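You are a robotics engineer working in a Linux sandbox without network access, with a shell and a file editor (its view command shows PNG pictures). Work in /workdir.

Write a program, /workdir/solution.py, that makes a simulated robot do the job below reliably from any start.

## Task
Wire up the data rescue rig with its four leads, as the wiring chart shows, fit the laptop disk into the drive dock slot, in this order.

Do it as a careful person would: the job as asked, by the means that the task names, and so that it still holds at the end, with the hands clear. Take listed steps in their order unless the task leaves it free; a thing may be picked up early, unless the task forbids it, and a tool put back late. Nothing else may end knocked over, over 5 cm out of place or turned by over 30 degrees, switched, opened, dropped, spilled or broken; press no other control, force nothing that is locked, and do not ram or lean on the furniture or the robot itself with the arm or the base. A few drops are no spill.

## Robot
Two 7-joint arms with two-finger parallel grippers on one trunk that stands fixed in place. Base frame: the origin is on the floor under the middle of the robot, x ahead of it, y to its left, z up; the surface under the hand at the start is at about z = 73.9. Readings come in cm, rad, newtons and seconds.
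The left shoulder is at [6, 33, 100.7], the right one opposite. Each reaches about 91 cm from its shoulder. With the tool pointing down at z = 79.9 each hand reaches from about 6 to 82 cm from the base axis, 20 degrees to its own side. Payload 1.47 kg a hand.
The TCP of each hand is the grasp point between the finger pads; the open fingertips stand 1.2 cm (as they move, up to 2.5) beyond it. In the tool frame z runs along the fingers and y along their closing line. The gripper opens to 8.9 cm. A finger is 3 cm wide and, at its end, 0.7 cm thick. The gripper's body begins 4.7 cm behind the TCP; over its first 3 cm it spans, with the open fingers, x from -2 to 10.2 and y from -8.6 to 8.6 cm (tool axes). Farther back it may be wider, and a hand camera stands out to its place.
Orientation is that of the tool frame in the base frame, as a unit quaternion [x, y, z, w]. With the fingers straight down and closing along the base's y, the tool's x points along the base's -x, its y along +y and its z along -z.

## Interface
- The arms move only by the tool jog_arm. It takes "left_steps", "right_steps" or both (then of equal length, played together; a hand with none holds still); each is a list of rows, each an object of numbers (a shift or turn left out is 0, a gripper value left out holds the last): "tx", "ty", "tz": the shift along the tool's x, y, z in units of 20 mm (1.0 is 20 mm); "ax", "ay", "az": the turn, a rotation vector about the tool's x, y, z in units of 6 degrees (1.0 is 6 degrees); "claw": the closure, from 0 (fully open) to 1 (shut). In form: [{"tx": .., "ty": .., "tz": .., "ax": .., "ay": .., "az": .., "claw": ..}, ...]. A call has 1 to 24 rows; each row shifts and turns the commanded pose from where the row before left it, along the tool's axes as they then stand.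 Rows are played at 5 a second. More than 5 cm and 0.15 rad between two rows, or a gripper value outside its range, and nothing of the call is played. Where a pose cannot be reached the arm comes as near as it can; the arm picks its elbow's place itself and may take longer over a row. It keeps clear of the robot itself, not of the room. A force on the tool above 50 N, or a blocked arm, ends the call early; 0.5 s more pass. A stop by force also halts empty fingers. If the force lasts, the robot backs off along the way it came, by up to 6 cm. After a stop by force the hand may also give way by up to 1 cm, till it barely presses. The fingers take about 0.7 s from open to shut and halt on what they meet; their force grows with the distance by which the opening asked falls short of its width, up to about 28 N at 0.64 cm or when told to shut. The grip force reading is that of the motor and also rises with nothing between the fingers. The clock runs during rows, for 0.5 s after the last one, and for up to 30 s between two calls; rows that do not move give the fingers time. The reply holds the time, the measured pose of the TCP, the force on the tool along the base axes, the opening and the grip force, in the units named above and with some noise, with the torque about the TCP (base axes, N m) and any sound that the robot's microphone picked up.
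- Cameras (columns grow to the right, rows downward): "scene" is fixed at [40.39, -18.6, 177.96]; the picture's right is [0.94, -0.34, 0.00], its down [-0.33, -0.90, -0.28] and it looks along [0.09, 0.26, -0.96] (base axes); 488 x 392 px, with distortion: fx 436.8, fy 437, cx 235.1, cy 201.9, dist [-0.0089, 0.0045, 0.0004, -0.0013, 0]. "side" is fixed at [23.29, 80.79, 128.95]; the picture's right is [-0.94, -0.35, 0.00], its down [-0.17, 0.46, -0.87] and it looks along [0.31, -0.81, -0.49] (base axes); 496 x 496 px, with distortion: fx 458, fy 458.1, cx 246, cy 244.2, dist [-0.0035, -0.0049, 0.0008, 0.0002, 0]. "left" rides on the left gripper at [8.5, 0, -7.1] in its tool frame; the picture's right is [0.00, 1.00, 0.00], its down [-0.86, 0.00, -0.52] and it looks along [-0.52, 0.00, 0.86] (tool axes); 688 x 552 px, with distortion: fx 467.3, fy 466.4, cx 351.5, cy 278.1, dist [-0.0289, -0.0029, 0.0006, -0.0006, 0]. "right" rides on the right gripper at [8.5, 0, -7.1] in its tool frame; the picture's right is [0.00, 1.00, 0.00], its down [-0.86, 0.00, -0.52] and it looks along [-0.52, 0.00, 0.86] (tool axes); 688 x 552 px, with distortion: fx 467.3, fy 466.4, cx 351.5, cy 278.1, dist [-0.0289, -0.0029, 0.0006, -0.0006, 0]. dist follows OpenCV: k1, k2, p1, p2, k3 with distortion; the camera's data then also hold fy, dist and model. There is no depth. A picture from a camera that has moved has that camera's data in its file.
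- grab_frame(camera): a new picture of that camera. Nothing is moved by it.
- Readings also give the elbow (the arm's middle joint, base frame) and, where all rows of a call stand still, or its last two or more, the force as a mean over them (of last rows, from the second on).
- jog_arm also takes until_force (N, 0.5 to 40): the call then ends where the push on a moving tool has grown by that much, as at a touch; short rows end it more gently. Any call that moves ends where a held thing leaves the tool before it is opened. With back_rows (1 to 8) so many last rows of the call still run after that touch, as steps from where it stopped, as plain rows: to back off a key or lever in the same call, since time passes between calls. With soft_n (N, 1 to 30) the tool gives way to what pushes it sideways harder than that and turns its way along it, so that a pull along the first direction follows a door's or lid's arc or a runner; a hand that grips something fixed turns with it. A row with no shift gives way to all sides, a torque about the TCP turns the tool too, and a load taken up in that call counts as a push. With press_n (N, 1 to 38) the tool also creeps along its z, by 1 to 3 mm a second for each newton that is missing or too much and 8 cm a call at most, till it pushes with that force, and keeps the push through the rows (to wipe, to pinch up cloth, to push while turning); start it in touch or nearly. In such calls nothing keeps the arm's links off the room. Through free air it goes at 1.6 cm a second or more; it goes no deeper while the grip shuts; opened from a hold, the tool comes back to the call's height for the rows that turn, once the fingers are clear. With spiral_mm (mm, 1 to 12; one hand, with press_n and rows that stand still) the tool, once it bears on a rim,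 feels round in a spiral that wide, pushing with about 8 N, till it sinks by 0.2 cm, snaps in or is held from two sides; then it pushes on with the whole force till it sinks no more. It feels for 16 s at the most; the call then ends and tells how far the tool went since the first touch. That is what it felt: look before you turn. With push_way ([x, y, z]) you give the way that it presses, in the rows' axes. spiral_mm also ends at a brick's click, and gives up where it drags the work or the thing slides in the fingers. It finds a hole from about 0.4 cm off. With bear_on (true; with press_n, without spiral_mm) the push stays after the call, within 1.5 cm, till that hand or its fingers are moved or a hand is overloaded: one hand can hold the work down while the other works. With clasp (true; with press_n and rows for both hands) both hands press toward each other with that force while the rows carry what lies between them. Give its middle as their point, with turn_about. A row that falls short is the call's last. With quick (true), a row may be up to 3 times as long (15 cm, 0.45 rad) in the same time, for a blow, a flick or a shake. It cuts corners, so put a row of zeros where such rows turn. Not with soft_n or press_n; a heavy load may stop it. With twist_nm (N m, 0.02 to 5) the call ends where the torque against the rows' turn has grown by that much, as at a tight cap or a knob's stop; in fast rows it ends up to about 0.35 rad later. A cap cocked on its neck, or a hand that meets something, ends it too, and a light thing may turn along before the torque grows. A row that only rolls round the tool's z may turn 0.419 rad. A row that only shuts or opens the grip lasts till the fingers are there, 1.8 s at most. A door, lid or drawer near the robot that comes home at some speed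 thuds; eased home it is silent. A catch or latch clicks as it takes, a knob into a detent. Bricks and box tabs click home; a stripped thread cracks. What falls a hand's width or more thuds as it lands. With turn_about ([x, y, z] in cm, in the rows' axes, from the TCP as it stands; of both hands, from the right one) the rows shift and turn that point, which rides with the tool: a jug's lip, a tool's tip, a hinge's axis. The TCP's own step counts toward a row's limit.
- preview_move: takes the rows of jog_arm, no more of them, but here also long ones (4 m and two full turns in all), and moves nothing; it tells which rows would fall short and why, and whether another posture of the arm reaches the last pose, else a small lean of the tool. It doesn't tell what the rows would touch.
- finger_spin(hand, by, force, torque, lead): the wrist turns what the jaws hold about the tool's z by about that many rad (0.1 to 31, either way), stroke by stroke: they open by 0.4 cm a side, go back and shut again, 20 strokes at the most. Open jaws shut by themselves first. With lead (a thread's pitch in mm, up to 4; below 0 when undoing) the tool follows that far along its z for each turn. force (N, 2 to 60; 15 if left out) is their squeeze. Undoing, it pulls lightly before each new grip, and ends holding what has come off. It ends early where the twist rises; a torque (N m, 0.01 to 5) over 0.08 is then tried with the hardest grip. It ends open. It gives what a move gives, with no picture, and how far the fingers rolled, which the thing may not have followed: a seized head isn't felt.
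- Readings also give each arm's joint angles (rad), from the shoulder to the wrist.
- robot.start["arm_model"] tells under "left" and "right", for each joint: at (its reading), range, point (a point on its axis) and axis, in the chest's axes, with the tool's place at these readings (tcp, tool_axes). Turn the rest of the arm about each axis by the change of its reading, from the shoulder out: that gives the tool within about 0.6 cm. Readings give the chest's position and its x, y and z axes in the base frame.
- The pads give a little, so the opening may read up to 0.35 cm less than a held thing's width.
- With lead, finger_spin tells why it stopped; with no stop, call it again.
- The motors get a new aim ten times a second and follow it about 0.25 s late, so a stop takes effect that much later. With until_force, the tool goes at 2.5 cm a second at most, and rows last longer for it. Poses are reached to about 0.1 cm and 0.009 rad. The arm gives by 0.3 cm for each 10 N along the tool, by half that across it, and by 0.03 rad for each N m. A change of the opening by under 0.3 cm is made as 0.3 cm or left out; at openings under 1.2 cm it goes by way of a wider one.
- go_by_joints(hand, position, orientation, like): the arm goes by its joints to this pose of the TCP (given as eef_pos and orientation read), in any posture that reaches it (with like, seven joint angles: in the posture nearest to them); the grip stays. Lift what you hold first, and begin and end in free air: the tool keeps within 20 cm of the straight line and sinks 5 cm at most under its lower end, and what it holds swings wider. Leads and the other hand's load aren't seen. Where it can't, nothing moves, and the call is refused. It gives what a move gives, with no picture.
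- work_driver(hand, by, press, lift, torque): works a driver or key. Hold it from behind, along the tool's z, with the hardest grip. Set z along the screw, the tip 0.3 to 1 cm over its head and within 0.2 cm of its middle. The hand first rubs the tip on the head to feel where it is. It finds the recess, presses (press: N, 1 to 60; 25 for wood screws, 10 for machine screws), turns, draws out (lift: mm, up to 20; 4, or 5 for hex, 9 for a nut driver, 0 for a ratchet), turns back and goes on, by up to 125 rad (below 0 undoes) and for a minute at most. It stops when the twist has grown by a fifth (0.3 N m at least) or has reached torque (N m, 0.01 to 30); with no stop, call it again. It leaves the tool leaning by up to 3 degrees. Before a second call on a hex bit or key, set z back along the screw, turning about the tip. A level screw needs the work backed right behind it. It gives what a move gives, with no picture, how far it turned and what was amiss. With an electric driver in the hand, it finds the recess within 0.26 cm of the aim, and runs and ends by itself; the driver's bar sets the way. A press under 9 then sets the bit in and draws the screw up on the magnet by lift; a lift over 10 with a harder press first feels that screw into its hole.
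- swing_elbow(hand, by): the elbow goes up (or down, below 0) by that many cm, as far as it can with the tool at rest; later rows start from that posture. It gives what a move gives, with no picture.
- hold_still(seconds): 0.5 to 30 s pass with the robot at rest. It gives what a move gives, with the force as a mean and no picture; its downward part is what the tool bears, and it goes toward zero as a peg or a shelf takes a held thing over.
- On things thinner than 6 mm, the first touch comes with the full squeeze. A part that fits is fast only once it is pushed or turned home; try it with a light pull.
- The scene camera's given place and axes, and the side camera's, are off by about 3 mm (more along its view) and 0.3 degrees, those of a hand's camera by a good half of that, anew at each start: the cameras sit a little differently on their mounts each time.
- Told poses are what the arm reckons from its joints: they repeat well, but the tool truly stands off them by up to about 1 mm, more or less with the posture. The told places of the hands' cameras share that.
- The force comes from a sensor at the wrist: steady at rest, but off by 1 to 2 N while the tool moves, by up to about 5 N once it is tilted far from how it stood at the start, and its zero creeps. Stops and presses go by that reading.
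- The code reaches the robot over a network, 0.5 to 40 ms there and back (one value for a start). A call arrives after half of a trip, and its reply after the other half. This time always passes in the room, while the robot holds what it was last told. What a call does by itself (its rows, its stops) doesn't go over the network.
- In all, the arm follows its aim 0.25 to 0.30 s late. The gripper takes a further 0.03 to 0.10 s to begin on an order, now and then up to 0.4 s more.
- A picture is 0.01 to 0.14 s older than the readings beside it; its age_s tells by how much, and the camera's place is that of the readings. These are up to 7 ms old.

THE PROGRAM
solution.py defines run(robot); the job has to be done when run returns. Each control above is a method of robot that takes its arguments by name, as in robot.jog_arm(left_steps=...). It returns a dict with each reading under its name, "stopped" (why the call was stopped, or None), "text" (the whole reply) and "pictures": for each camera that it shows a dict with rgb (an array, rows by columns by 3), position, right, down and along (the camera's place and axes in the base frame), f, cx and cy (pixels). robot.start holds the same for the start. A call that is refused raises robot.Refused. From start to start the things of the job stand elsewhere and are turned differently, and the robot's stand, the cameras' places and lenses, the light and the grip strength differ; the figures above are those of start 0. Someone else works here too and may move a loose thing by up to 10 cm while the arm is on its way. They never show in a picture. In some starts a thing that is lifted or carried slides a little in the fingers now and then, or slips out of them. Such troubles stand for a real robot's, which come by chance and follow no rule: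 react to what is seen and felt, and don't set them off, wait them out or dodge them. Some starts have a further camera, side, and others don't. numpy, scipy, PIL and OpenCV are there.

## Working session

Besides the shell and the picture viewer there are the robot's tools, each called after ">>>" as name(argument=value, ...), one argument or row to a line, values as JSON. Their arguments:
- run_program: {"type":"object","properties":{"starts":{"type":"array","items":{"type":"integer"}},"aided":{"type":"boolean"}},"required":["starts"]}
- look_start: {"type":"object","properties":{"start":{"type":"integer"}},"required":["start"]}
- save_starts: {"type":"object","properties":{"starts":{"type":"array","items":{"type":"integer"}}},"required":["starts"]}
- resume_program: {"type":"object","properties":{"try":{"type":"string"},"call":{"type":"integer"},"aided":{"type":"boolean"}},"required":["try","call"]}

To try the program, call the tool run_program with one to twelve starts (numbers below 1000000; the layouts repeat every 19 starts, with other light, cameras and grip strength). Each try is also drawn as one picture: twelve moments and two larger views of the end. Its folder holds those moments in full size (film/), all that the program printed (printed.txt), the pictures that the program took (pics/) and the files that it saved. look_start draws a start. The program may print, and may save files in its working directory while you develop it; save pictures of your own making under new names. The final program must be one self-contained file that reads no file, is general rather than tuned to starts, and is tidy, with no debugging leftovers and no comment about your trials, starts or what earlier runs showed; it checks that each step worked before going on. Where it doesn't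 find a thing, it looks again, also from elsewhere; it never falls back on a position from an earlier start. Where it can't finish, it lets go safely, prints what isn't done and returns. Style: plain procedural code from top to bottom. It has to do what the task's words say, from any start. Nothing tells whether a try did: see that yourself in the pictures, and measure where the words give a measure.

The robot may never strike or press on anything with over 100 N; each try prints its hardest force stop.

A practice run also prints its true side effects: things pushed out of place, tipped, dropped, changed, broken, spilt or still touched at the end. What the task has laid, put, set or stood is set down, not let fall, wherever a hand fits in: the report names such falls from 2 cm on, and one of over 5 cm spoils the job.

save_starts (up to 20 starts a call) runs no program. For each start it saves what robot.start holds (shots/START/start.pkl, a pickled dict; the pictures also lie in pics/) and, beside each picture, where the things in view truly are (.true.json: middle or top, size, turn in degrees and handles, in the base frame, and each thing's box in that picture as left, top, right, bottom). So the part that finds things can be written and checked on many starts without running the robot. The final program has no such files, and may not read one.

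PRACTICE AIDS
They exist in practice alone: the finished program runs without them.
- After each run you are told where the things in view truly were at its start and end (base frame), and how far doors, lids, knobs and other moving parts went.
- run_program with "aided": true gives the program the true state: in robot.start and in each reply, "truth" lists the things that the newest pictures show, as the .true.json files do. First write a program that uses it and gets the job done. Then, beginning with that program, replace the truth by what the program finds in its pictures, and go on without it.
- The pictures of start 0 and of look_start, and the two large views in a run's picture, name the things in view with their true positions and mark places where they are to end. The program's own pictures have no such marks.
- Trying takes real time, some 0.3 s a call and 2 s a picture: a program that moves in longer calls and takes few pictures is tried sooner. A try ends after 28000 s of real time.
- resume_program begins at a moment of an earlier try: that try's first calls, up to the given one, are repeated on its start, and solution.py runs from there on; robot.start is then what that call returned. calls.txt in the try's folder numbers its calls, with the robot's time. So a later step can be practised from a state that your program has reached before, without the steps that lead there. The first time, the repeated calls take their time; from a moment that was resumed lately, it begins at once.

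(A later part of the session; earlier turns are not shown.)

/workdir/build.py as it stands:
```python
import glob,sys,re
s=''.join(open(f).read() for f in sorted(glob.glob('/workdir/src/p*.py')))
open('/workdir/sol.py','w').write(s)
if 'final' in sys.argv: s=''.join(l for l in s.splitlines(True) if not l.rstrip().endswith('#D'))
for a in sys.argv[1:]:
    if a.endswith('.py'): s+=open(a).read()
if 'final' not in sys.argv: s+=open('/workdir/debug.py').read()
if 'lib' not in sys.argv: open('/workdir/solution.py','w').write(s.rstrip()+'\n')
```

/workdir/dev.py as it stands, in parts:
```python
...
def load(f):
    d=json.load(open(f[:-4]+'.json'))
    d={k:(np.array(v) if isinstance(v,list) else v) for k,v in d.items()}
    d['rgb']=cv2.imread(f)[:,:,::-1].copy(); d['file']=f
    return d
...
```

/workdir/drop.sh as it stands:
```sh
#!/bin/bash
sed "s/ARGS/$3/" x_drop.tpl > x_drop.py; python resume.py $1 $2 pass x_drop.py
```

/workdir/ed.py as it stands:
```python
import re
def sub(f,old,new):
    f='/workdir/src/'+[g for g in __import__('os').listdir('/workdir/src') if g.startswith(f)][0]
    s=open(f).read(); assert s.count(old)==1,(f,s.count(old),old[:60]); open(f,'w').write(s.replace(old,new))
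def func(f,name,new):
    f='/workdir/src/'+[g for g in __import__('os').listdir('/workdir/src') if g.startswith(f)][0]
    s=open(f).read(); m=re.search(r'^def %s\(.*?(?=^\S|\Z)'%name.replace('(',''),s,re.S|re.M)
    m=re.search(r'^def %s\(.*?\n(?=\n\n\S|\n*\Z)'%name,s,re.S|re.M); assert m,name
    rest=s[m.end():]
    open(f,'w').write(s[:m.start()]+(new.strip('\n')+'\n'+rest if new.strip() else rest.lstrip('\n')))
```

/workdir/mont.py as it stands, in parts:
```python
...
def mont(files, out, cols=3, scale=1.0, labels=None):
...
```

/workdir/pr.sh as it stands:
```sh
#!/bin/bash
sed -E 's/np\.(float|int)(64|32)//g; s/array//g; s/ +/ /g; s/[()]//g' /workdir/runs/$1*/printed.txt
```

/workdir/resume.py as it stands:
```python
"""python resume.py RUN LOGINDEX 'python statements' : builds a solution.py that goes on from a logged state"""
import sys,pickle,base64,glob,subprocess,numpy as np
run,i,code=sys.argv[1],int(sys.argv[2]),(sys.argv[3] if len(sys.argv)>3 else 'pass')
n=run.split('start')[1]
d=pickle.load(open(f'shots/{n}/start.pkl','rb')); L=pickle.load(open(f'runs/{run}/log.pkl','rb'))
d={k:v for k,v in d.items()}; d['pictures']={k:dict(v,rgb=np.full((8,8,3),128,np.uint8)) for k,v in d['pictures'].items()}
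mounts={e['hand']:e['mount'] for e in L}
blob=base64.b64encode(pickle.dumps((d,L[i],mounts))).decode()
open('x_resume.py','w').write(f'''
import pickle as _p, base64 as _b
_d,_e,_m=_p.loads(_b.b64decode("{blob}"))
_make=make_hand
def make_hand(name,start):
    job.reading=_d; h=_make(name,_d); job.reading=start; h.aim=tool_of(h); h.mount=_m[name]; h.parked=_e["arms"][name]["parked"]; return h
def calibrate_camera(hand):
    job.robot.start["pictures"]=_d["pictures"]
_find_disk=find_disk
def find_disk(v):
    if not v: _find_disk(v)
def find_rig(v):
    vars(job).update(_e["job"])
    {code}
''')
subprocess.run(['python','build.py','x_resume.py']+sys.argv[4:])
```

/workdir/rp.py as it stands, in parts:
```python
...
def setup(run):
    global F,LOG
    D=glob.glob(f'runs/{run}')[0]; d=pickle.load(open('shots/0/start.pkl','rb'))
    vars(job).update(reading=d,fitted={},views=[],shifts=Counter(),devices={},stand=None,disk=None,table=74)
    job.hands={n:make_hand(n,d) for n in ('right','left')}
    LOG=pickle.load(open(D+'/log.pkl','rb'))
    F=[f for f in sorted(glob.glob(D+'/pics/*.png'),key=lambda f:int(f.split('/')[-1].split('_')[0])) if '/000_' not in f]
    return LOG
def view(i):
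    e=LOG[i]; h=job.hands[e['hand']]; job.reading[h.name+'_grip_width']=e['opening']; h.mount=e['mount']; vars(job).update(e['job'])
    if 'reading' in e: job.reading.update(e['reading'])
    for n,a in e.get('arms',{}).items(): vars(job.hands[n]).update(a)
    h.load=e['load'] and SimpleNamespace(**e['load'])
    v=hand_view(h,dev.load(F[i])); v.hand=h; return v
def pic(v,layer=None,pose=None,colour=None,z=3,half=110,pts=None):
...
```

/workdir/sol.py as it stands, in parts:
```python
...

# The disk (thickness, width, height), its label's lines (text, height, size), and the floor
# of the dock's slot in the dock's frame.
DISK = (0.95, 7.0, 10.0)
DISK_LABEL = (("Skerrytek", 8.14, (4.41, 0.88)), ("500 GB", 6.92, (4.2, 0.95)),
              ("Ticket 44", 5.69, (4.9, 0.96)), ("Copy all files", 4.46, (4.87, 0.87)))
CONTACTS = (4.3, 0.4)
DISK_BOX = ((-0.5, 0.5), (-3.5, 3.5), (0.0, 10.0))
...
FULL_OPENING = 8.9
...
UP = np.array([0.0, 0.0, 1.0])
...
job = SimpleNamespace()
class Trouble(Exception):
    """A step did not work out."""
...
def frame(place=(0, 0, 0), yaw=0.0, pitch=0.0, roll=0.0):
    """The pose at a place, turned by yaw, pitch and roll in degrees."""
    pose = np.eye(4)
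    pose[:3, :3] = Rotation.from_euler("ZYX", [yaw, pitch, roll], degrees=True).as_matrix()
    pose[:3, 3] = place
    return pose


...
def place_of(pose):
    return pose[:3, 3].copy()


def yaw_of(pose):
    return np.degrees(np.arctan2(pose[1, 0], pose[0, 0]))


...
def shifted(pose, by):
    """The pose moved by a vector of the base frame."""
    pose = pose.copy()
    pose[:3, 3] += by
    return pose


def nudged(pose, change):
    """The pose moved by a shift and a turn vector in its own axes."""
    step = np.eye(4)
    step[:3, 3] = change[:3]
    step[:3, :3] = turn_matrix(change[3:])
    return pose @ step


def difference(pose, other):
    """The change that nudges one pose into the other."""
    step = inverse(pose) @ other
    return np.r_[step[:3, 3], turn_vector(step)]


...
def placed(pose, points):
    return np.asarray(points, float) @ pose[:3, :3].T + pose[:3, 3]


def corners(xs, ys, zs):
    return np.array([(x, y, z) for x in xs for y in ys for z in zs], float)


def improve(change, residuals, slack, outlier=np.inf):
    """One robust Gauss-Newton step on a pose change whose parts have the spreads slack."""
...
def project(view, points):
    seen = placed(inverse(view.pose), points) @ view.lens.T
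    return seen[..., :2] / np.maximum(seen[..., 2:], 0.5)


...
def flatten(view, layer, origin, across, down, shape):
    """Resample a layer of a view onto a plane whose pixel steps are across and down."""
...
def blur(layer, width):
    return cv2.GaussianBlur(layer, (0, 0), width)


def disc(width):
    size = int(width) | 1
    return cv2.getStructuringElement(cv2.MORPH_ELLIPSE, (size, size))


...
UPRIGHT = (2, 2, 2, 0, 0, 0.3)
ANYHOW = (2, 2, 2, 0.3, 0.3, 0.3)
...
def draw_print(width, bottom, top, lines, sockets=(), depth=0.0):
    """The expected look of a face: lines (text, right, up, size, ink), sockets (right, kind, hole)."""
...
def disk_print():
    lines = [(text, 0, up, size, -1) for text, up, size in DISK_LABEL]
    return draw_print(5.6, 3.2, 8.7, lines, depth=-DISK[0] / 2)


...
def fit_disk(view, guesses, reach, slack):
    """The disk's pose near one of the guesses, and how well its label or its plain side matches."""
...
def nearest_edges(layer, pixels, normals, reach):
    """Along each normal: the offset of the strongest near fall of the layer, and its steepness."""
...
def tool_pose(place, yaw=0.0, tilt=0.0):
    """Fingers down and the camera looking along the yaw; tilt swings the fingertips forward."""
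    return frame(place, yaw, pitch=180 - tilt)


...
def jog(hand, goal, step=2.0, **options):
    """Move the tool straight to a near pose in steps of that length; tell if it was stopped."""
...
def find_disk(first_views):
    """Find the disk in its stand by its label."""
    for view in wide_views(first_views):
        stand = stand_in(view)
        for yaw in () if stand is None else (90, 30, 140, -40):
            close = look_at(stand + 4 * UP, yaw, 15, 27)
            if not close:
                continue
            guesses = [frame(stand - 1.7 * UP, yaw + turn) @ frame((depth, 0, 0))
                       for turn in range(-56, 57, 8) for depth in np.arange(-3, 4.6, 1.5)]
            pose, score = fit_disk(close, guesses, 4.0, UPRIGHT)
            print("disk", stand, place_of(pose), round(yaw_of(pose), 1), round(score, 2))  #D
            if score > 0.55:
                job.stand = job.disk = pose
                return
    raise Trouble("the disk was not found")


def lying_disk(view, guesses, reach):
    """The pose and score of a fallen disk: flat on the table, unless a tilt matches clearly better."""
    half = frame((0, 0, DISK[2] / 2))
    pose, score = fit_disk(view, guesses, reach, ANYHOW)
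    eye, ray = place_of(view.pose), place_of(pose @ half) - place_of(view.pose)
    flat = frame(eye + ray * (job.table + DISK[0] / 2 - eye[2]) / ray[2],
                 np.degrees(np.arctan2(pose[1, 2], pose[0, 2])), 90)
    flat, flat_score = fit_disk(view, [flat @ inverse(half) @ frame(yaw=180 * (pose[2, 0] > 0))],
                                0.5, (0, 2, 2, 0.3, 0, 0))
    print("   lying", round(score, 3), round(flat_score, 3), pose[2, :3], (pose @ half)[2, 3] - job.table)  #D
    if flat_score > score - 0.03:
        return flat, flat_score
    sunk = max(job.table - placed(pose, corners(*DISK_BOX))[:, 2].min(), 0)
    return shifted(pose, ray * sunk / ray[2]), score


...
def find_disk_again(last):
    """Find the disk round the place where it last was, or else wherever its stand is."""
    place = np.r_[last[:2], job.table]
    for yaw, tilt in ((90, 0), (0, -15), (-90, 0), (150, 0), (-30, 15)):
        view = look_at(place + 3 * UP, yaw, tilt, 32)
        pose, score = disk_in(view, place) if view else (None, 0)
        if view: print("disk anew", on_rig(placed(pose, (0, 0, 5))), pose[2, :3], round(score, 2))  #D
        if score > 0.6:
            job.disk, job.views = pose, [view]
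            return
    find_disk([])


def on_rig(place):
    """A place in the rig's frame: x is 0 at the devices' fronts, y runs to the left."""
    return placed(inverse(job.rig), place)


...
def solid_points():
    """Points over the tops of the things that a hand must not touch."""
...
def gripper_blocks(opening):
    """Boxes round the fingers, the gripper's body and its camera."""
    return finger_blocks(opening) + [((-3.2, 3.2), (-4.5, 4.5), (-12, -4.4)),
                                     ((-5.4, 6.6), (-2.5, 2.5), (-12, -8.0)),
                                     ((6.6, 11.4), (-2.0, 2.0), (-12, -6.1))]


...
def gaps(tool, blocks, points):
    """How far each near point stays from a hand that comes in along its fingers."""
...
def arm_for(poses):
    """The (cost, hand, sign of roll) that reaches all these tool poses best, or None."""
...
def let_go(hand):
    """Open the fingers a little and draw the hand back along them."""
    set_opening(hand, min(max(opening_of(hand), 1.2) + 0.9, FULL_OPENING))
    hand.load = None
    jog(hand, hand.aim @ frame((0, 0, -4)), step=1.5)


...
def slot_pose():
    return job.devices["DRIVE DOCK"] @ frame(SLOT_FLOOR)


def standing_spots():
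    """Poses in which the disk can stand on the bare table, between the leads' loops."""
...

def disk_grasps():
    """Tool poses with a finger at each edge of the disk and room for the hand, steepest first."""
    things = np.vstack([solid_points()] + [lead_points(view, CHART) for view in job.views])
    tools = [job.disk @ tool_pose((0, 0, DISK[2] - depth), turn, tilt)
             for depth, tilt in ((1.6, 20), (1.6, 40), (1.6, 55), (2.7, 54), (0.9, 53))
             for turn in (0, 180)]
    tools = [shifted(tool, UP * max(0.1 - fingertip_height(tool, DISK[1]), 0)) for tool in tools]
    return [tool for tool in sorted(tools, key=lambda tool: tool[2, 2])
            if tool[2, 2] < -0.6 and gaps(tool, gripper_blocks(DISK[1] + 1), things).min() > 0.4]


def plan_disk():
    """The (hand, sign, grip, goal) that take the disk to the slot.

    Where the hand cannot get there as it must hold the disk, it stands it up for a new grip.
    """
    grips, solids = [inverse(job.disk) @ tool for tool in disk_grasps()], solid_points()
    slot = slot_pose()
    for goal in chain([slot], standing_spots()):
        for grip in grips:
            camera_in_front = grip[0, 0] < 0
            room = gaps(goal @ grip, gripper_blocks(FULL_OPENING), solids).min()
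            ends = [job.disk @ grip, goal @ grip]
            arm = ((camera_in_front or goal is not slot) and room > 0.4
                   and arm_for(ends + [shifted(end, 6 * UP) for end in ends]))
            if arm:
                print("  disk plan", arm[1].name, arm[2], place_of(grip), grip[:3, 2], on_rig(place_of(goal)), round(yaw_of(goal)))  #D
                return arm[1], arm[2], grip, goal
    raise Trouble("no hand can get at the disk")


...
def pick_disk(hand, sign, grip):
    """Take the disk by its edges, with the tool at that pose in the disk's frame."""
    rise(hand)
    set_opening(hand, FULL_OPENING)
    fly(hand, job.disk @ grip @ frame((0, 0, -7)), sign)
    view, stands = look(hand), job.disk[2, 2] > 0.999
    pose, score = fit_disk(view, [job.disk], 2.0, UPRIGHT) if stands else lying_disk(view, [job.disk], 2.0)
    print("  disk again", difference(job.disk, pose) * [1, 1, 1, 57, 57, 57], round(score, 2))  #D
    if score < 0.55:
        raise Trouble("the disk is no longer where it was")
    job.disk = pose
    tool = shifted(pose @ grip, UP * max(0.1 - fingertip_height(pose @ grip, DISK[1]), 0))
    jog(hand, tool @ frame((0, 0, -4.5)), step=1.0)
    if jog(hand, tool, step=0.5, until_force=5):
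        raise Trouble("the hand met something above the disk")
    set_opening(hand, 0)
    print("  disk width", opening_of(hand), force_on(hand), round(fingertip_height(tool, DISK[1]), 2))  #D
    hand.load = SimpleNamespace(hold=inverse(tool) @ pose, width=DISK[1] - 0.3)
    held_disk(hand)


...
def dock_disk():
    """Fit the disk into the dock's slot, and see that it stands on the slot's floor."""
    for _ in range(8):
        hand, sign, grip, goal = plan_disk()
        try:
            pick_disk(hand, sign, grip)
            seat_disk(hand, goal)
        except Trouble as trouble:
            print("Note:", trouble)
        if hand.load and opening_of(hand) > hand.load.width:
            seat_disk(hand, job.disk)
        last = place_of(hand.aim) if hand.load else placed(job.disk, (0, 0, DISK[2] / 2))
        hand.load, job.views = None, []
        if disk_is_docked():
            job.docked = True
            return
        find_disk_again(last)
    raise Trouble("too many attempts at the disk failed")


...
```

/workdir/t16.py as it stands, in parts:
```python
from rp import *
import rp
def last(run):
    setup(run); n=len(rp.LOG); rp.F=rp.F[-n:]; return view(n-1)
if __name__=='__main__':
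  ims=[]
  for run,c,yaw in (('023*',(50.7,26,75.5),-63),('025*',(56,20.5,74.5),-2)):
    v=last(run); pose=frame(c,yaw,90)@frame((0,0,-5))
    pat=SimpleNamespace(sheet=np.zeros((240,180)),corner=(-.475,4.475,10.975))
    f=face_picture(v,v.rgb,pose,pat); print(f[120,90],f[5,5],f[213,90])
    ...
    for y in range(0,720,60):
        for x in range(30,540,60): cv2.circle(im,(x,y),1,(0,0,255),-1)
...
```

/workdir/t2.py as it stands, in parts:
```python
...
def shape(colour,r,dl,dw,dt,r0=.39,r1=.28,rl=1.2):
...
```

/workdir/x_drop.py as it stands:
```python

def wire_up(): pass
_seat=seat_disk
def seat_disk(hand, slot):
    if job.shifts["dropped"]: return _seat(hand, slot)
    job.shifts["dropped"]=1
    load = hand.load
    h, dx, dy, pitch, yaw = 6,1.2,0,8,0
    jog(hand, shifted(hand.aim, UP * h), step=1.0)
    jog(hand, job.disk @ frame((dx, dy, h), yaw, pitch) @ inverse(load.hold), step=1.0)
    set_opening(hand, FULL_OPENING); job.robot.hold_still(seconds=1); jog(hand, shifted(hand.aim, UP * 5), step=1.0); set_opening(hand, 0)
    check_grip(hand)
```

View /workdir/v/a.png

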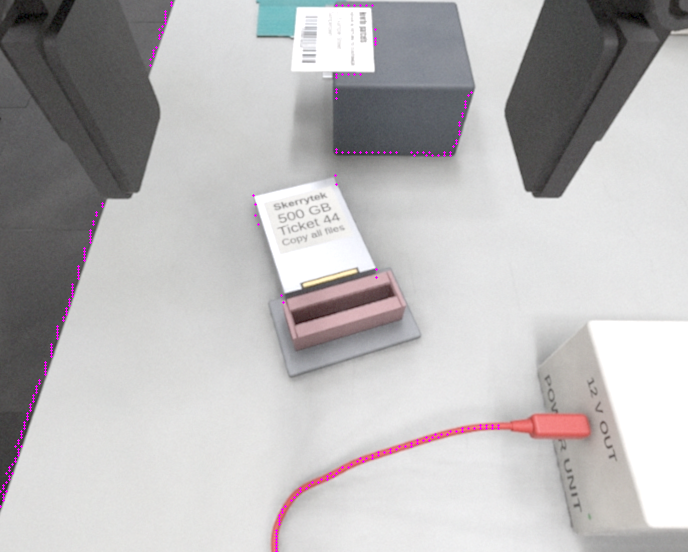

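```bash
cd /workdir && python - <<'E'
from ed import *
func('p7','disk_grasps','''
def has_room(tool):
    """Whether the open hand is clear of the solid things and its camera clear of the table."""
    blocks = gripper_blocks(FULL_OPENING)
    return (gaps(tool, blocks, solid_points()).min() > 0.3
            and placed(tool, corners(*blocks[-1]))[:, 2].min() > job.table + 2)


def disk_grips():
    """Tool poses in the disk's frame, a finger at each of its edges, the steepest first.

    Those across its face are shallow, to keep off whatever the disk lies on.
    """
    grips = [frame(yaw=turn) @ tool_pose((-1.3 * (tilt > 20), 0, DISK[2] - 1.6), 0, tilt)
             for tilt in (20, 40, 55, 68, 80) for turn in (0, 180)]
    steep = [grip for grip in grips if (job.disk @ grip)[2, 2] < -0.65 and has_room(job.disk @ grip)]
    return sorted(steep, key=lambda grip: (job.disk @ grip)[2, 2])
''')
func('p7','plan_disk','''
def plan_disk():
    """The (hand, sign, grip, goal) that take the disk to the slot.

    Where the hand cannot get there as it must hold the disk, it stands it up for a new grip.
    """
    slot = slot_pose()
    for goal in chain([slot], standing_spots()):
        for grip in disk_grips():
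            ends, camera_on_label = [job.disk @ grip, goal @ grip], grip[0, 0] < 0
            arm = ((camera_on_label or goal is not slot) and has_room(goal @ grip)
                   and arm_for(ends + [shifted(end, 6 * UP) for end in ends]))
            if arm:
                print("  disk plan", arm[1].name, arm[2], place_of(grip), grip[:3, 2], on_rig(place_of(goal)), round(yaw_of(goal)))  #D
                return arm[1], arm[2], grip, goal
    raise Trouble("no hand can get at the disk")
''')
sub('p4','job.disk, job.views = pose, [view]','job.disk = pose')
sub('p7','hand.load, job.views = None, []','hand.load = None')
sub('p7','''    jog(hand, tool @ frame((0, 0, -4.5)), step=1.0)
    if jog(hand, tool, step=0.5, until_force=5):
''','''    if any(jog(hand, tool @ frame((0, 0, -back)), step=0.5, until_force=5) for back in (4.5, 0)):
''')
func('p4','lying_disk','''
def lying_disk(view, guesses, reach):
    """The pose and score of a fallen disk, whose distance is known better if it touches the table."""
    pose, score = fit_disk(view, guesses, reach, ANYHOW)
    ray = placed(pose, (0, 0, DISK[2] / 2)) - place_of(view.pose)
    above = placed(pose, corners(*DISK_BOX))[:, 2].min() - job.table
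    print("   lying", round(score, 3), pose[2, :3], round(above, 2))  #D
    return shifted(pose, -ray * above * (above < 1) / ray[2]), score
''')
E
./drop.sh 020_start84 65 "6,1.2,0,8,0"
```

```text
(no output)
```

>>> resume_program(
  try="020_start84",
  call=457,
)

```text
start 84: the program ran to its end; ended at 784 s after 114 calls; force stops 0; side effects: none; picture: runs/028_start84/film.png
truly, at the start (base frame, cm): red power lead middle [45.8, 17.2, 74.3]; red power plug middle [56.6, 19.0, 74.6], turned -94.0 degrees; red power plug middle [56.3, 14.1, 74.6], turned -94.0 degrees; blue data lead middle [41.2, 4.3, 74.3]; blue data plug middle [49.3, 11.7, 74.5], turned -61.0 degrees; blue data plug middle [51.8, 7.3, 74.5], turned -61.0 degrees; yellow network lead middle [43.4, -18.5, 74.3]; yellow network plug middle [54.4, -17.4, 74.7], turned -98.0 degrees; yellow network plug middle [53.8, -22.4, 74.7], turned -98.0 degrees; black video lead middle [38.2, -30.5, 74.3]; black video plug middle [51.7, -26.1, 74.6], turned -93.0 degrees; black video plug middle [51.3, -36.1, 74.6], turned -93.0 degrees; laptop disk middle [49.1, 36.7, 79.7], turned 18.0 degrees; drive dock slot top [67.3, 14.1, 78.4], turned -91.0 degrees; drive stand middle [49.1, 36.7, 75.4], turned 18.0 degrees
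truly, at the end (base frame, cm): red power lead middle [50.8, 22.7, 76.5]; red power plug middle [61.0, 28.2, 78.5], turned -91.0 degrees; red power plug middle [60.9, 17.0, 78.5], turned -90.0 degrees; blue data lead middle [50.5, 6.5, 76.6]; blue data plug middle [60.8, 11.4, 78.5], turned -90.0 degrees; blue data plug middle [60.7, 1.5, 78.5], turned -91.0 degrees; yellow network lead middle [50.4, -19.8, 76.4]; yellow network plug middle [60.7, -14.1, 78.5], turned -90.0 degrees; yellow network plug middle [60.6, -25.8, 78.5], turned -91.0 degrees; black video lead middle [50.1, -24.7, 76.5]; black video plug middle [60.5, -8.9, 78.5], turned -90.0 degrees; black video plug middle [60.2, -40.8, 78.5], turned -91.0 degrees; laptop disk middle [64.3, 39.3, 74.5], turned -40.0 degrees; drive dock slot top [67.3, 14.1, 78.4], turned -91.0 degrees; drive stand middle [49.2, 36.3, 75.4], turned 11.0 degrees; return label middle [48.4, 58.9, 81.6], turned -91.0 degrees
```

```bash
cd /workdir && ./pr.sh $(ls runs | tail -1) | cut -c1-170 | tail -n +5;  ./drop.sh 020_start84 65 "6,-1.2,0,-8,0"
```

```text
 SOUND heard: thud
Note: something slipped from the left hand
#2 docked [ 0. 0.45 -0.02] 0.21
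#3 lying 0.235 [ 1. -0.06 0.06] 5.32
 lying 0.804 [-1. -0.03 0. ] 0.33
 lying 0.151 [ 0.89 0.07 -0.45] 6.38
disk anew [-13.51 31.87 0.61] [-1. -0.03 0. ] 0.8
 disk plan left -1 [-1.3 0. 8.4] [ 0.98 0. -0.17] [5.4 0.02 4.4 ] 0
#4 lying 0.748 [-0.99 -0.14 0.05] -0.63
 disk again [-0.4 0.06 0.01 1.37 -2.58 -6.58] 0.75
 STOP jog_arm stopped in row 1 left hand: the held thing left the tool; the commanded pose is now the measured one
 disk width 0.0 [0. 0. 1.2] 0.18
Note: something slipped from the left hand
 jog short None [ 0.12 -0.01 0.68]
#5 docked [ 0. 0.42 -0. ] 0.21
#6 lying 0.629 [ 1. -0.02 0.05] -1.19
 lying 0.802 [-1. -0.06 0.03] -0.12
 lying 0.535 [ 1. 0. -0.04] -0.66
disk anew [-10.02 31.31 0.82] [-1. -0.06 0.03] 0.8
 disk plan left -1 [-1.3 0. 8.4] [ 0.98 0. -0.17] [5.4 0.02 4.4 ] 0
#7 lying 0.761 [-0.99 -0.14 0.09] -1.0
 disk again [-0.3 0.05 0.02 0.92 -3.54 -4.96] 0.76
 disk width 0.0 [-0.3 1.3 6.9] 0.53
Note: something slipped from the left hand
 give way [-0.5 1.3 6.7] [53.21 48.82 76.96]
#8 docked [ 0. 0.5 -0.02] 0.21
#9 lying 0.216 [ 1. -0.08 0.05] -1.66
 lying 0.641 [-0.59 0.26 0.76] -4.81
 lying 0.239 [ 0.99 -0.02 -0.14] 0.3
disk anew [-7.12 29. 5.04] [-0.59 0.26 0.76] 0.64
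 disk plan left -1 [-1.3 0. 8.4] [ 0.64 0. -0.77] [5.4 0.02 4.4 ] 0
#10 lying 0.178 [-0.16 0.59 0.79] 2.61
 disk again [ -1.44 -0.34 3.62 11.73 -17.7 23.22] 0.18
Note: the disk is no longer where it was
#11 docked [-0. 0.45 0. ] 0.21
#12 lying 0.552 [ 0.99 -0.07 0.08] -2.08
 lying 0.798 [-1. -0.02 0.02] 0.08
 lying 0.54 [ 1. -0.03 -0.03] -0.46
disk anew [-6.78 30.3 0.66] [-1. -0.02 0.02] 0.8
 disk plan left -1 [-1.3 0. 8.4] [ 0.98 0. -0.17] [5.4 0.02 4.4 ] 0
#13 lying 0.767 [-0.99 -0.14 0.06] -0.68
 disk again [-0.41 0.08 -0. 1.29 -2.07 -6.82] 0.77
 disk width 0.0 [-3.3 0.8 12.4] 0.22
Note: something slipped from the left hand
 give way [-4. 0.4 11.9] [56.8 47.71 76.68]
#14 docked [ 0. 0.43 -0.01] 0.2
#15 lying 0.382 [ 0.95 -0.25 0.18] -8.04
 lying 0.645 [-0.62 0.34 0.71] -4.73
 lying 0.238 [ 0.96 -0.01 -0.28] -1.29
disk anew [-4.06 27.43 5.05] [-0.62 0.34 0.71] 0.65
 disk plan left -1 [-1.3 0. 8.4] [ 0.64 0. -0.77] [5.4 0.02 4.4 ] 0
#16 lying 0.193 [-0.27 0.63 0.73] 1.09
 disk again [ -0.23 0.61 2.19 11.47 -15.42 17.05] 0.19
Note: the disk is no longer where it was
#17 docked [ 0. 0.42 -0.04] 0.21
#18 lying 0.55 [ 0.99 -0.08 0.07] -2.13
 lying 0.805 [-1. -0.02 0.01] 0.12
 lying 0.524 [ 1. -0.03 -0.01] -0.24
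disk anew [-3.82 28.7 0.64] [-1. -0.02 0.01] 0.81
 disk plan left -1 [-1.3 0. 8.4] [ 0.98 0. -0.17] [5.4 0.02 4.4 ] 0
#19 lying 0.785 [-0.99 -0.12 0.04] -0.51
 disk again [-0.33 0.11 0.02 1.25 -1.57 -5.52] 0.79
 STOP jog_arm stopped in row 1 left hand: the held thing left the tool; the commanded pose is now the measured one
 disk width 0.0 [1.1 0.8 2.1] 0.11
Note: something slipped from the left hand
#20 docked [-0. 0.43 -0.03] 0.21
#21 lying 0.611 [ 1. -0.05 0.05] -1.28
 lying 0.807 [-1. -0.03 0.03] 0.01
 lying 0.428 [ 0.99 -0.15 0.02] 0.16
disk anew [-0.82 26.84 0.74] [-1. -0.03 0.03] 0.81
 disk plan left -1 [-1.3 0. 8.4] [ 0.98 0. -0.17] [5.4 0.02 4.4 ] 0
#22 lying 0.763 [-0.99 -0.13 0.06] -0.64
 disk again [-0.33 0.11 0.03 1.22 -1.61 -5.54] 0.76
 disk width 0.0 [-3.3 2.3 11.8] 0.22
Note: something slipped from the left hand
 give way [-3.7 1.9 11.5] [63.34 43.91 76.64]
#23 docked [ 0. 0.49 -0.06] 0.21
#24 lying 0.518 [ 1. -0.06 0.08] -1.73
 lying 0.809 [-1. -0. 0.02] 0.03
 lying 0.386 [ 0.98 -0.16 0.06] 0.32
disk anew [ 1.86 25.04 0.63] [-1. -0. 0.02] 0.81
Stopped: too many attempts at the disk failed
Not done: the disk is not in the dock

 END 8 784 
```

>>> resume_program(
  try="020_start84",
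  call=457,
)

```text
start 84: the program ran to its end; ended at 749 s after 111 calls; force stops 0; side effects: none; picture: runs/029_start84/film.png
truly, at the start (base frame, cm): red power lead middle [45.8, 17.2, 74.3]; red power plug middle [56.6, 19.0, 74.6], turned -94.0 degrees; red power plug middle [56.3, 14.1, 74.6], turned -94.0 degrees; blue data lead middle [41.2, 4.3, 74.3]; blue data plug middle [49.3, 11.7, 74.5], turned -61.0 degrees; blue data plug middle [51.8, 7.3, 74.5], turned -61.0 degrees; yellow network lead middle [43.4, -18.5, 74.3]; yellow network plug middle [54.4, -17.4, 74.7], turned -98.0 degrees; yellow network plug middle [53.8, -22.4, 74.7], turned -98.0 degrees; black video lead middle [38.2, -30.5, 74.3]; black video plug middle [51.7, -26.1, 74.6], turned -93.0 degrees; black video plug middle [51.3, -36.1, 74.6], turned -93.0 degrees; laptop disk middle [49.1, 36.7, 79.7], turned 18.0 degrees; drive dock slot top [67.3, 14.1, 78.4], turned -91.0 degrees; drive stand middle [49.1, 36.7, 75.4], turned 18.0 degrees
truly, at the end (base frame, cm): red power lead middle [50.9, 22.6, 76.2]; red power plug middle [61.0, 28.2, 78.4], turned -91.0 degrees; red power plug middle [60.9, 17.0, 78.5], turned -90.0 degrees; blue data lead middle [50.5, 6.5, 76.6]; blue data plug middle [60.8, 11.4, 78.5], turned -90.0 degrees; blue data plug middle [60.7, 1.5, 78.5], turned -91.0 degrees; yellow network lead middle [50.4, -19.8, 76.4]; yellow network plug middle [60.7, -14.1, 78.5], turned -90.0 degrees; yellow network plug middle [60.6, -25.8, 78.5], turned -91.0 degrees; black video lead middle [50.1, -24.7, 76.5]; black video plug middle [60.5, -8.9, 78.5], turned -90.0 degrees; black video plug middle [60.2, -40.8, 78.5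], turned -91.0 degrees; laptop disk middle [67.2, 14.1, 83.4], turned -90.0 degrees; drive dock slot top [67.3, 14.1, 78.4], turned -91.0 degrees; drive stand middle [49.0, 36.7, 75.4], turned 18.0 degrees; return label middle [48.4, 58.9, 81.6], turned -91.0 degrees
```

```bash
cd /workdir && ./pr.sh $(ls runs | tail -1) | cut -c1-170 | tail -n +5
```

```text
Note: something slipped from the left hand
#2 docked [ 0. 0.45 -0.04] 0.22
#3 lying 0.773 [ 1. -0.08 0.01] -0.49
 lying 0.139 [-0.99 0.15 -0.03] 0.82
 lying 0.629 [1. 0.05 0.01] -0.54
disk anew [-12.67 13. 0.84] [ 1. -0.08 0.01] 0.77
#4 disk plan left 1 [ 1.3 -0. 8.4] [-0.82 0. -0.57] [-21. -20.87 0. ] 89
#5 lying 0.774 [ 1. -0.04 0.02] -0.05
 disk again [-0.16 -0. 0.09 0.17 0.67 -2.6 ] 0.77
 disk width 7.06 [-2.8 -0.4 8.1] 0.1
#6 held disk [-0.36 -0.2 -0.52 -1.07 1.54 -2.39] 0.63
#7 held disk [-1.32 -0.52 -0.62 -4.04 10.56 3.23] 0.52
#8 held disk [ 1.34 -0.18 0.9 -1.52 -12.74 1.22] 0.77
 pressed [-1. 1.2 8.7]
#9 held disk [ 0.17 -0.11 -0.05 -0.68 -0.01 -0.24] 0.79
 disk down [-0.03 -0.03 0.1 ]
#10 docked [-0. 0.45 0.09] 0.21
#11 lying 0.165 [ 0.91 -0.29 0.29] -3.52
 lying 0.111 [-0.78 -0.6 -0.17] -4.08
 lying -0.003 [0.73 0.56 0.39] -13.93
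disk anew [-20.91 -21.09 5.39] [0. 0. 1.] 0.8
 disk plan left -1 [0. 0. 8.4] [ 0.34 0. -0.94] [5.4 0.02 4.4 ] 0
#12 disk again [ 0.15 -0.02 -0.29 0. 0. 0. ] 0.82
 disk width 6.98 [ 0.8 -0.3 0.3] 6.35
#13 held disk [ 0.01 0.38 0.01 2.98 -0.23 4.2 ] 0.7
#14 held disk [-0.04 0.46 0.02 3.62 0.13 5.19] 0.68
#15 held disk [ 0.05 0.33 -0.03 2.57 -0.09 3.6 ] 0.73
 pressed [-2.3 0.8 8.7]
#16 held disk [ 0.01 0.32 -0. 2.52 -0.03 3.51] 0.72
 disk down [ 0.12 -0.1 2.9 ]
#17 held disk [-0.01 0.33 0. 2.65 0.05 3.69] 0.72
 pressed [ 0.1 -0.1 -0.6]
#18 held disk [-0.15 0.29 0.01 2.35 1.23 3.42] 0.73
 disk down [-0.19 -0.04 2.11]
#19 held disk [-0.03 0.33 0. 2.6 0.2 3.88] 0.72
 pressed [-1.2 1.3 6.6]
#20 held disk [ 0.03 0.31 0.01 2.42 -0.22 3.6 ] 0.71
 disk down [ 0.41 -0.05 2.91]
#21 held disk [-0.02 0.33 0.01 2.62 0.07 3.88] 0.71
 pressed [-2.1 1.9 7. ]
#22 held disk [ 0.01 0.33 0. 2.64 -0.1 3.95] 0.69
 disk down [-0.26 -0.07 0.11]
#23 docked [ 0. -0.05 -0.13] 0.71

 END 8 749 
```

```bash
cd /workdir && for d in runs/013* runs/020* runs/026*; do grep -h "disk down" $d/printed.txt | sed -E 's/.*down//' | tr '\n' ' '; echo -n '| '; done; echo; cat > t21.py <<'E'
from t16 import *
last('028*'); ims=[]
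for i in (4,13):
    v=view(i); d=rp.LOG[i]['job']['disk']; ims.append(pic(v,z=1))
last('029*')
for i in (6,7,8,15):
    v=view(i); ims.append(pic(v,z=1))
mont(ims,'v/a.png',3,.7)
E
python t21.py
```

```text
|  [ 0.04 -0.02 -0.07] |  [ 0.07 -0.05  0.12] |  [ 0.06 -0.07  0.06] |  [ 0.03 -0.03  2.17]  [-0.07  0.03  0.09] |  [0.06 0.05 0.09] |  [ 0.01 -0.01  2.21]  [-0.   -0.03  0.13] |  [-0.01 -0.04  0.11] |  [-0.07  0.    0.06] | |  [-0.   -0.1   0.07] |  [-0.1  -0.02  0.1 ] |  [ 0.01 -0.01  2.19]  [-0.02 -0.    2.63]  [ 0.34 -0.04  2.88]  [-0.04  0.02  0.07] |  [ 0.04 -0.02  2.11]  [0.02 0.01 0.04] |  [0.03 0.11 2.13]  [0.01 0.12 2.11]  [0.15 0.05 2.69]  [-0.04  0.15  0.07] |  [-0.01  0.04  2.58]  [-0.03  0.04  2.2 ]  [ 0.26 -0.17  2.91]  [-0.06  0.03  0.12] |  [-0.09 -0.07  2.22]  [-0.08 -0.02  0.11] |  [-0.09 -0.02  0.21] |  [-0.05  0.04  0.05] |  [-0.01 -0.01  2.17]  [-0.06 -0.04  0.04] |  [-0.25  0.06  0.12] |  [-0.12 -0.04  0.13] |  [-0.01  0.02  0.06] |  [-0.06 -0.    0.12] |  [0.1  0.01 0.05] |  [-0.1   0.1   2.27]  [ 0.   -0.03  2.82]  [ 0.44 -0.14  2.95]  [-0.16  0.06  0.16] |  [0.04 0.06 0.08] |  [-0.24 -0.03  0.09] |  [-0.07  0.02  0.15] |  [-0.07 -0.01  0.2 ] |  [-0.08  0.    0.07] |  [-0.01  0.07  0.15] |  [ 0.06 -0.04  0.02] |  [-0.03 -0.    0.1 ] |  [-0.1  -0.02  2.17]  [-0.22 -0.03  0.14] |  [ 0.09 -0.02  0.13] | 
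```

View /workdir/v/a.png

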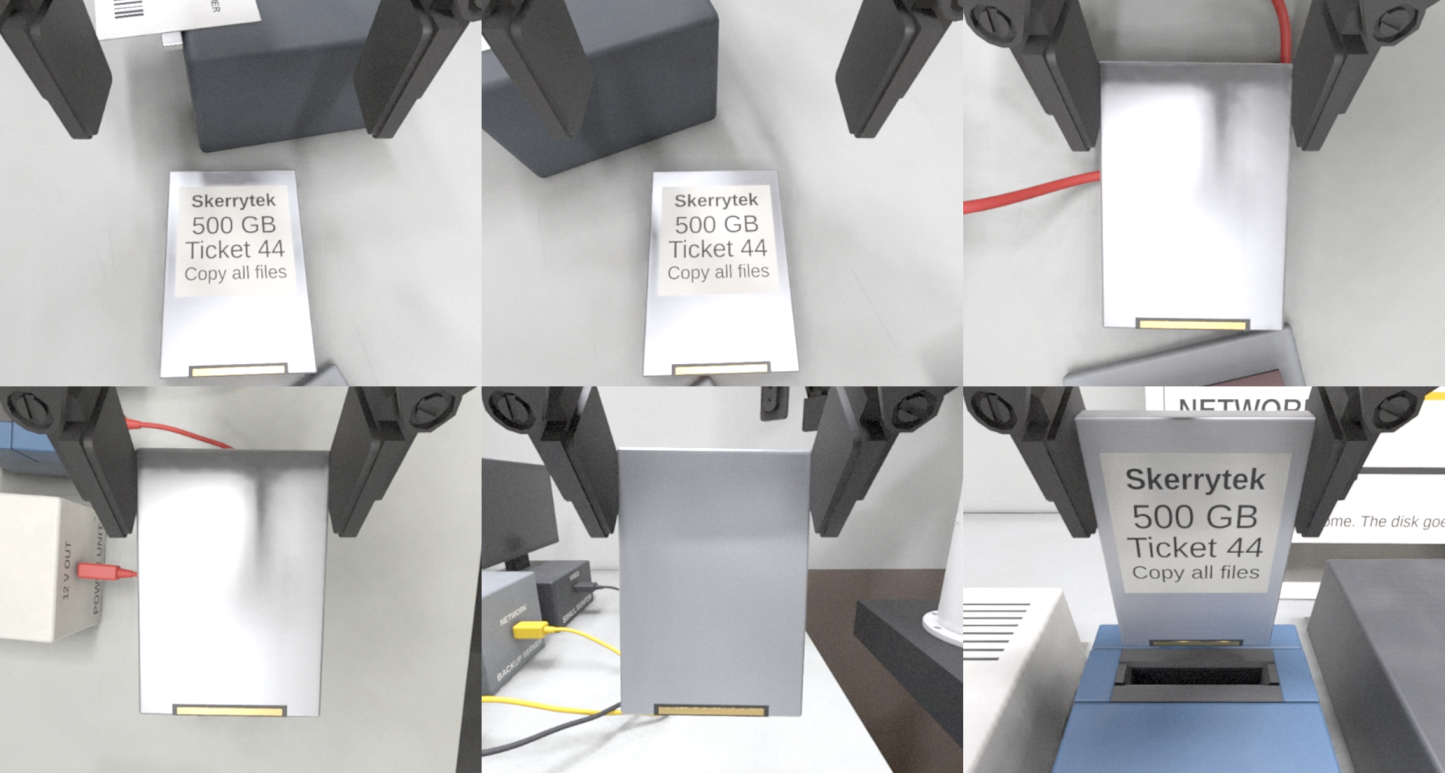

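```bash
cd /workdir && cat > t22.py <<'E'
from t16 import *
from scipy.optimize import minimize
def rimpose(v,pose):
    # refine on the four sides of the front face by strongest gradient of either sign
    ch=np.zeros(6)
    for reach in (10,6,4,3):
        p=nudged(pose,ch)
        P=[(-.475,s*3.5,z) for s in (-1,1) for z in np.linspace(.5,9.5,40)]+[(-.475,y,z) for z in (0,10) for y in np.r_[np.linspace(-3.3,-2.4,10),np.linspace(2.4,3.3,10)]]
        N=[(0,s,0) for s in (-1,1) for _ in range(40)]+[(0,0,s) for s in (-1,1) for _ in range(20)]
        P=np.array(P);N=np.array(N,float); px=project(v,placed(p,P)); n=project(v,placed(p,P+.05*N))-px; n/=np.linalg.norm(n,axis=1,keepdims=True)
        g=blur(v.grey,.7); o1,s1=nearest_edges(g,px,n,reach); 
        good=s1>.01
        def res(t): return (((project(v,placed(nudged(pose,t),P))-px)*n).sum(1)-o1)[good]
        for _ in range(4): ch=improve(ch,res,[2,2,2,.3,.3,.3],1.0)
    return nudged(pose,ch),np.median(np.abs(res(ch))),good.mean()
last('028*'); faces=[]
for i in (4,7,13,19,22):
    v=view(i); d=rp.LOG[i]['job']['disk']
    p,e,g=rimpose(v,d); p,e,g=rimpose(v,p); print(i,p[2,:3],placed(p,(0,0,5))[2]-job.table,e,g)
    faces.append(flatten(v,v.grey,placed(p,(-.475,4,10.5)),-p[:3,1]*.01,-p[:3,2]*.01,(1100,800)))
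f=np.mean(faces[2:],0); np.save('v/face.npy',f)
cv2.imwrite('v/a.png',cv2.resize((np.hstack([faces[0],f])/f.max()*255).clip(0,255).astype(np.uint8),None,fx=.6,fy=.6))
E
python t22.py
```

```text
4 [-1.    0.02  0.02] 0.10909696114153178 0.4822013466384524 1.0
7 [-1.    0.01  0.02] 0.05570543800071448 0.3458790659418901 1.0
13 [-1.    0.02  0.02] 0.061775823173377375 0.34123705445377717 1.0
19 [-1.    0.02  0.02] 0.06537905349952666 0.3225108703311017 1.0
22 [-1.    0.01  0.01] 0.0772945355175807 0.21267307338530184 1.0
```

View /workdir/v/a.png

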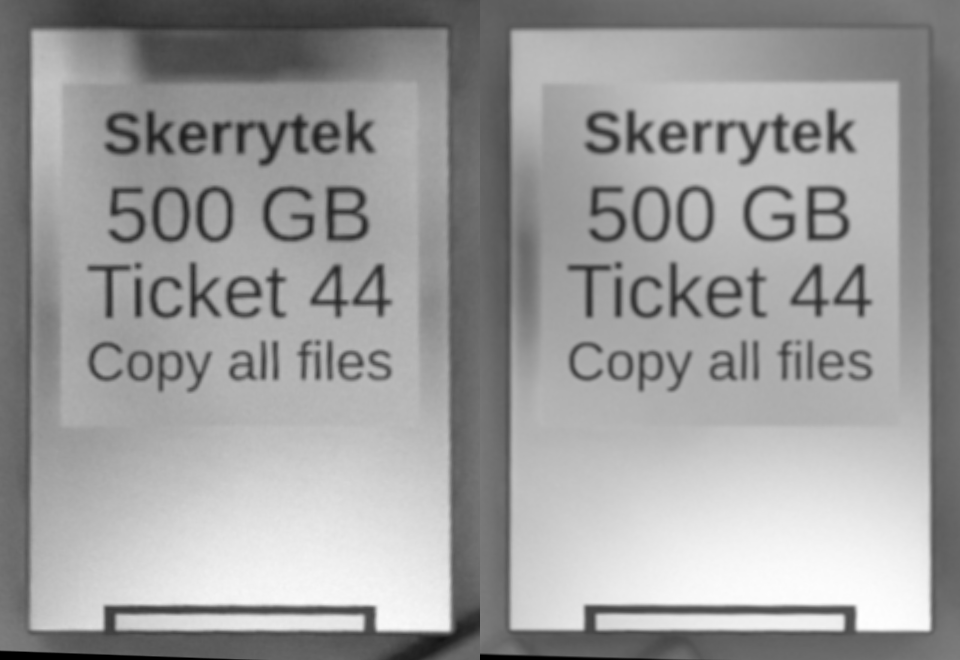

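```bash
cd /workdir && sed -i 's/s\*3.5,z/s*3.43,z/; s/for z in (0,10) for y/for z in (0.08,9.92) for y/' t22.py && python t22.py && cat > t23.py <<'E'
from rp import *
from scipy.optimize import minimize
f=np.load('v/face.npy'); bg=cv2.morphologyEx(blur(f,2),cv2.MORPH_CLOSE,disc(41)); ink=(1-f/bg).clip(0)
words={'Skerrytek':(170,630,175,280),'500':(170,405,300,412),'GB':(425,625,300,412),'Ticket':(138,490,428,540),'44':(505,662,428,540),'Copy':(138,362,560,660),'all':(372,480,560,645),'files':(488,662,560,645)}
import sol
def mk(sw):
    def lettering(text):
        font = ImageFont.load_default(96); sheet = Image.new("L", (110 * len(text), 160))
        ImageDraw.Draw(sheet).text((10, 10), text, fill=255, font=font, stroke_width=sw)
        return np.asarray(sheet.crop(sheet.getbbox()), np.float32) / 255
    return lettering
out=np.zeros_like(ink)
for w,(x0,x1,y0,y1) in words.items():
    L=mk(2)(w); T=np.zeros_like(ink); T[y0:y1,x0:x1]=ink[y0:y1,x0:x1]; T=blur(T,4)-blur(T,16)
    def ren(p):
        sx,sy=p[2]/L.shape[1],p[3]/L.shape[0]
        return cv2.warpAffine(L,np.array([[sx,0,p[0]-sx*(L.shape[1]-1)/2],[0,sy,p[1]-sy*(L.shape[0]-1)/2]]),ink.shape[::-1])
    def c(p):
        R=ren(p)[y0-40:y1+40,x0-40:x1+40]; R=blur(R,5)-blur(R,16); t=T[y0-40:y1+40,x0-40:x1+40]
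        return -(R*t).sum()/np.linalg.norm(R)/np.linalg.norm(t)
    p0=np.array([(x0+x1)/2,(y0+y1)/2,x1-x0-14,y1-y0-16.])
    r=minimize(c,p0,method='Nelder-Mead',options=dict(initial_simplex=np.vstack([p0,p0+4*np.eye(4)]),xatol=.2,fatol=1e-4)); p=r.x; out+=ren(p)
    print((w,round(p[0]/100-4,2),round(10.5-p[1]/100,2),(round(p[2]/100,2),round(p[3]/100,2))),round(-r.fun,2))
cv2.imwrite('v/a.png',(np.dstack([out,ink*1.6,ink*1.6]).clip(0,1)*255).astype(np.uint8)[150:700,100:700])
E
python t23.py
```

```text
4 [-1.    0.01  0.01] 0.41253404735108745 0.3007306487125536 1.0
7 [-1.    0.01  0.01] 0.3649599128909671 0.2543825715554581 1.0
13 [-1.    0.01  0.01] 0.3694727678875296 0.21420105355222835 1.0
19 [-1.    0.02  0.01] 0.3694965400967334 0.15691541375110662 1.0
22 [-1.    0.01  0.  ] 0.3890169430962942 0.12719387106655022 1.0
('Skerrytek', 0.05, 8.16, (4.5, 0.9)) 0.9
('500', -1.12, 6.9, (2.1, 0.96)) 0.96
('GB', 1.25, 6.91, (1.79, 0.96)) 0.95
('Ticket', -0.88, 5.66, (3.28, 0.97)) 0.94
('44', 1.8, 5.63, (1.36, 0.9)) 0.96
('Copy', -1.44, 4.39, (2.03, 0.83)) 0.94
('all', 0.27, 4.49, (0.88, 0.67)) 0.92
('files', 1.7, 4.5, (1.54, 0.7)) 0.89
```

View /workdir/v/a.png

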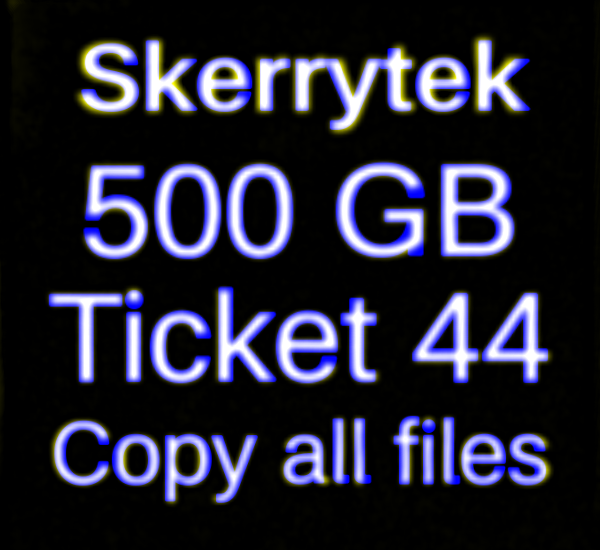

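```bash
cd /workdir && cat > t24.py <<'E'
from rp import *
import rp
from multiprocessing import Pool
def one(D):
    cv2.setNumThreads(1)
    L=setup(D); I=[i for i,e in enumerate(L) if e['load'] and 'colour' not in e['load']]
    k=[1,1,1,57,57,57]
    v=view(I[0]-1); a,s=fit_disk(v,[job.disk],2,UPRIGHT); f,_=fit_disk(v,[a],1,ANYHOW)
    v=view(I[0]); b,s2=fit_disk(v,[a],1,[1,.3,1,.05,.3,.05]); g=v.tool@v.hand.load.hold
    v=view(I[-1]); c,s3=fit_disk(v,[slot_pose()],1,[1,.3,1,.05,.3,.05])
    v=view(len(L)-1); d,s4=fit_disk(v,[slot_pose()],1,UPRIGHT)
    return np.r_[s,a[2,3]-job.table,(difference(a,f)*k)[3:],s2,(difference(a,b)*k)[[0,2,4]],(difference(g,b)*k)[[1,3,5]],s3,(difference(slot_pose(),c)*k)[[0,1,2,4]],s4,(difference(slot_pose(),d)*k)[[0,1,2,5]]]
if __name__=='__main__':
    R=np.array(Pool(4).map(one,[d.split('/')[1] for d in sorted(glob.glob('runs/020*')+glob.glob('runs/026*'))]))
    print('hover s z rpy | held s x z p y r yaw | seated s x y z p | docked s x y z yaw'); print(R.mean(0)); print(R.std(0))
E
nproc; python build.py lib; python t24.py; python - <<'E'
from ed import *
sub('p0','''# The disk (thickness, width, height), its label's lines (text, height, size), and the floor
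# of the dock's slot in the dock's frame.''','''# The disk (thickness, width, height), its label's words (text, right, up, size), the size of
# its contacts' frame, and the floor of the dock's slot in the dock's frame.''')
sub('p0','''DISK_LABEL = (("Skerrytek", 8.14, (4.41, 0.88)), ("500 GB", 6.92, (4.2, 0.95)),
              ("Ticket 44", 5.69, (4.9, 0.96)), ("Copy all files", 4.46, (4.87, 0.87)))''','''DISK_LABEL = (("Skerrytek", 0.05, 8.16, (4.5, 0.9)),
              ("500", -1.12, 6.9, (2.1, 0.96)), ("GB", 1.25, 6.91, (1.79, 0.96)),
              ("Ticket", -0.88, 5.66, (3.28, 0.97)), ("44", 1.8, 5.63, (1.36, 0.9)),
              ("Copy", -1.44, 4.39, (2.03, 0.83)), ("all", 0.27, 4.49, (0.88, 0.67)),
              ("files", 1.7, 4.5, (1.54, 0.7)))''')
sub('p1','''    lines = [(text, 0, up, size, -1) for text, up, size in DISK_LABEL]
    return draw_print(5.6, 3.2, 8.7, lines, depth=-DISK[0] / 2)''','''    return draw_print(5.6, 3.7, 8.8, [(*word, -1) for word in DISK_LABEL], depth=-DISK[0] / 2)''')
E
python build.py lib; python t24.py
```

```text
2
hover s z rpy | held s x z p y r yaw | seated s x y z p | docked s x y z yaw
[ 0.8   0.87  1.93 -0.11  1.81  0.75  0.06 -0.06 -0.41  0.27  2.06  3.03  0.73 -0.05  0.26  0.11  0.23  0.8  -0.23  0.01  0.18  0.01]
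[0.   0.04 0.27 0.14 0.28 0.03 0.04 0.03 0.16 0.05 0.49 0.57 0.04 0.09 0.08 0.05 0.61 0.   0.08 0.04 0.06 0.18]
hover s z rpy | held s x z p y r yaw | seated s x y z p | docked s x y z yaw
[ 0.96  0.63  1.01  0.32  0.96  0.92 -0.02  0.04  0.31  0.13  1.02  1.57  0.9   0.08  0.16 -0.03  1.43  0.95  0.13 -0.01 -0.09 -0.04]
[0.   0.04 0.3  0.15 0.3  0.02 0.03 0.02 0.15 0.04 0.31 0.46 0.03 0.1  0.06 0.04 0.7  0.   0.09 0.04 0.06 0.15]
```

```bash
cd /workdir && python - <<'E'
s=open('t22.py').read()
s=s.replace('[2,2,2,.3,.3,.3],1.0','[0,2,2,.3,0,0],3.0').replace("    p,e,g=rimpose(v,d);","    m=placed(d,(0,0,5)); m[2]=job.table+.475; d=frame(m,np.degrees(np.arctan2(d[1,2],d[0,2])),90)@frame((0,0,-5)); p,e,g=rimpose(v,d);").replace('3.43','3.41').replace('(0.08,9.92)','(0.1,9.9)')
open('t22.py','w').write(s)
E
python t22.py; python t23.py
```

```text
4 [-1.  0.  0.] 0.4749999999999943 0.2232632811157793 1.0
7 [-1. -0.  0.] 0.4749999999999943 0.3003684402798253 1.0
13 [-1. -0.  0.] 0.4749999999999943 0.2887397647294866 1.0
19 [-1. -0.  0.] 0.4749999999999943 0.2767985806124546 1.0
22 [-1. -0.  0.] 0.4749999999999943 0.16090221267829197 1.0
('Skerrytek', 0.05, 8.14, (4.48, 0.9)) 0.9
('500', -1.11, 6.88, (2.09, 0.96)) 0.96
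('GB', 1.24, 6.89, (1.77, 0.96)) 0.95
('Ticket', -0.87, 5.65, (3.27, 0.97)) 0.94
('44', 1.79, 5.61, (1.35, 0.9)) 0.96
('Copy', -1.43, 4.39, (2.02, 0.82)) 0.94
('all', 0.27, 4.48, (0.87, 0.66)) 0.92
('files', 1.7, 4.49, (1.53, 0.69)) 0.89
```

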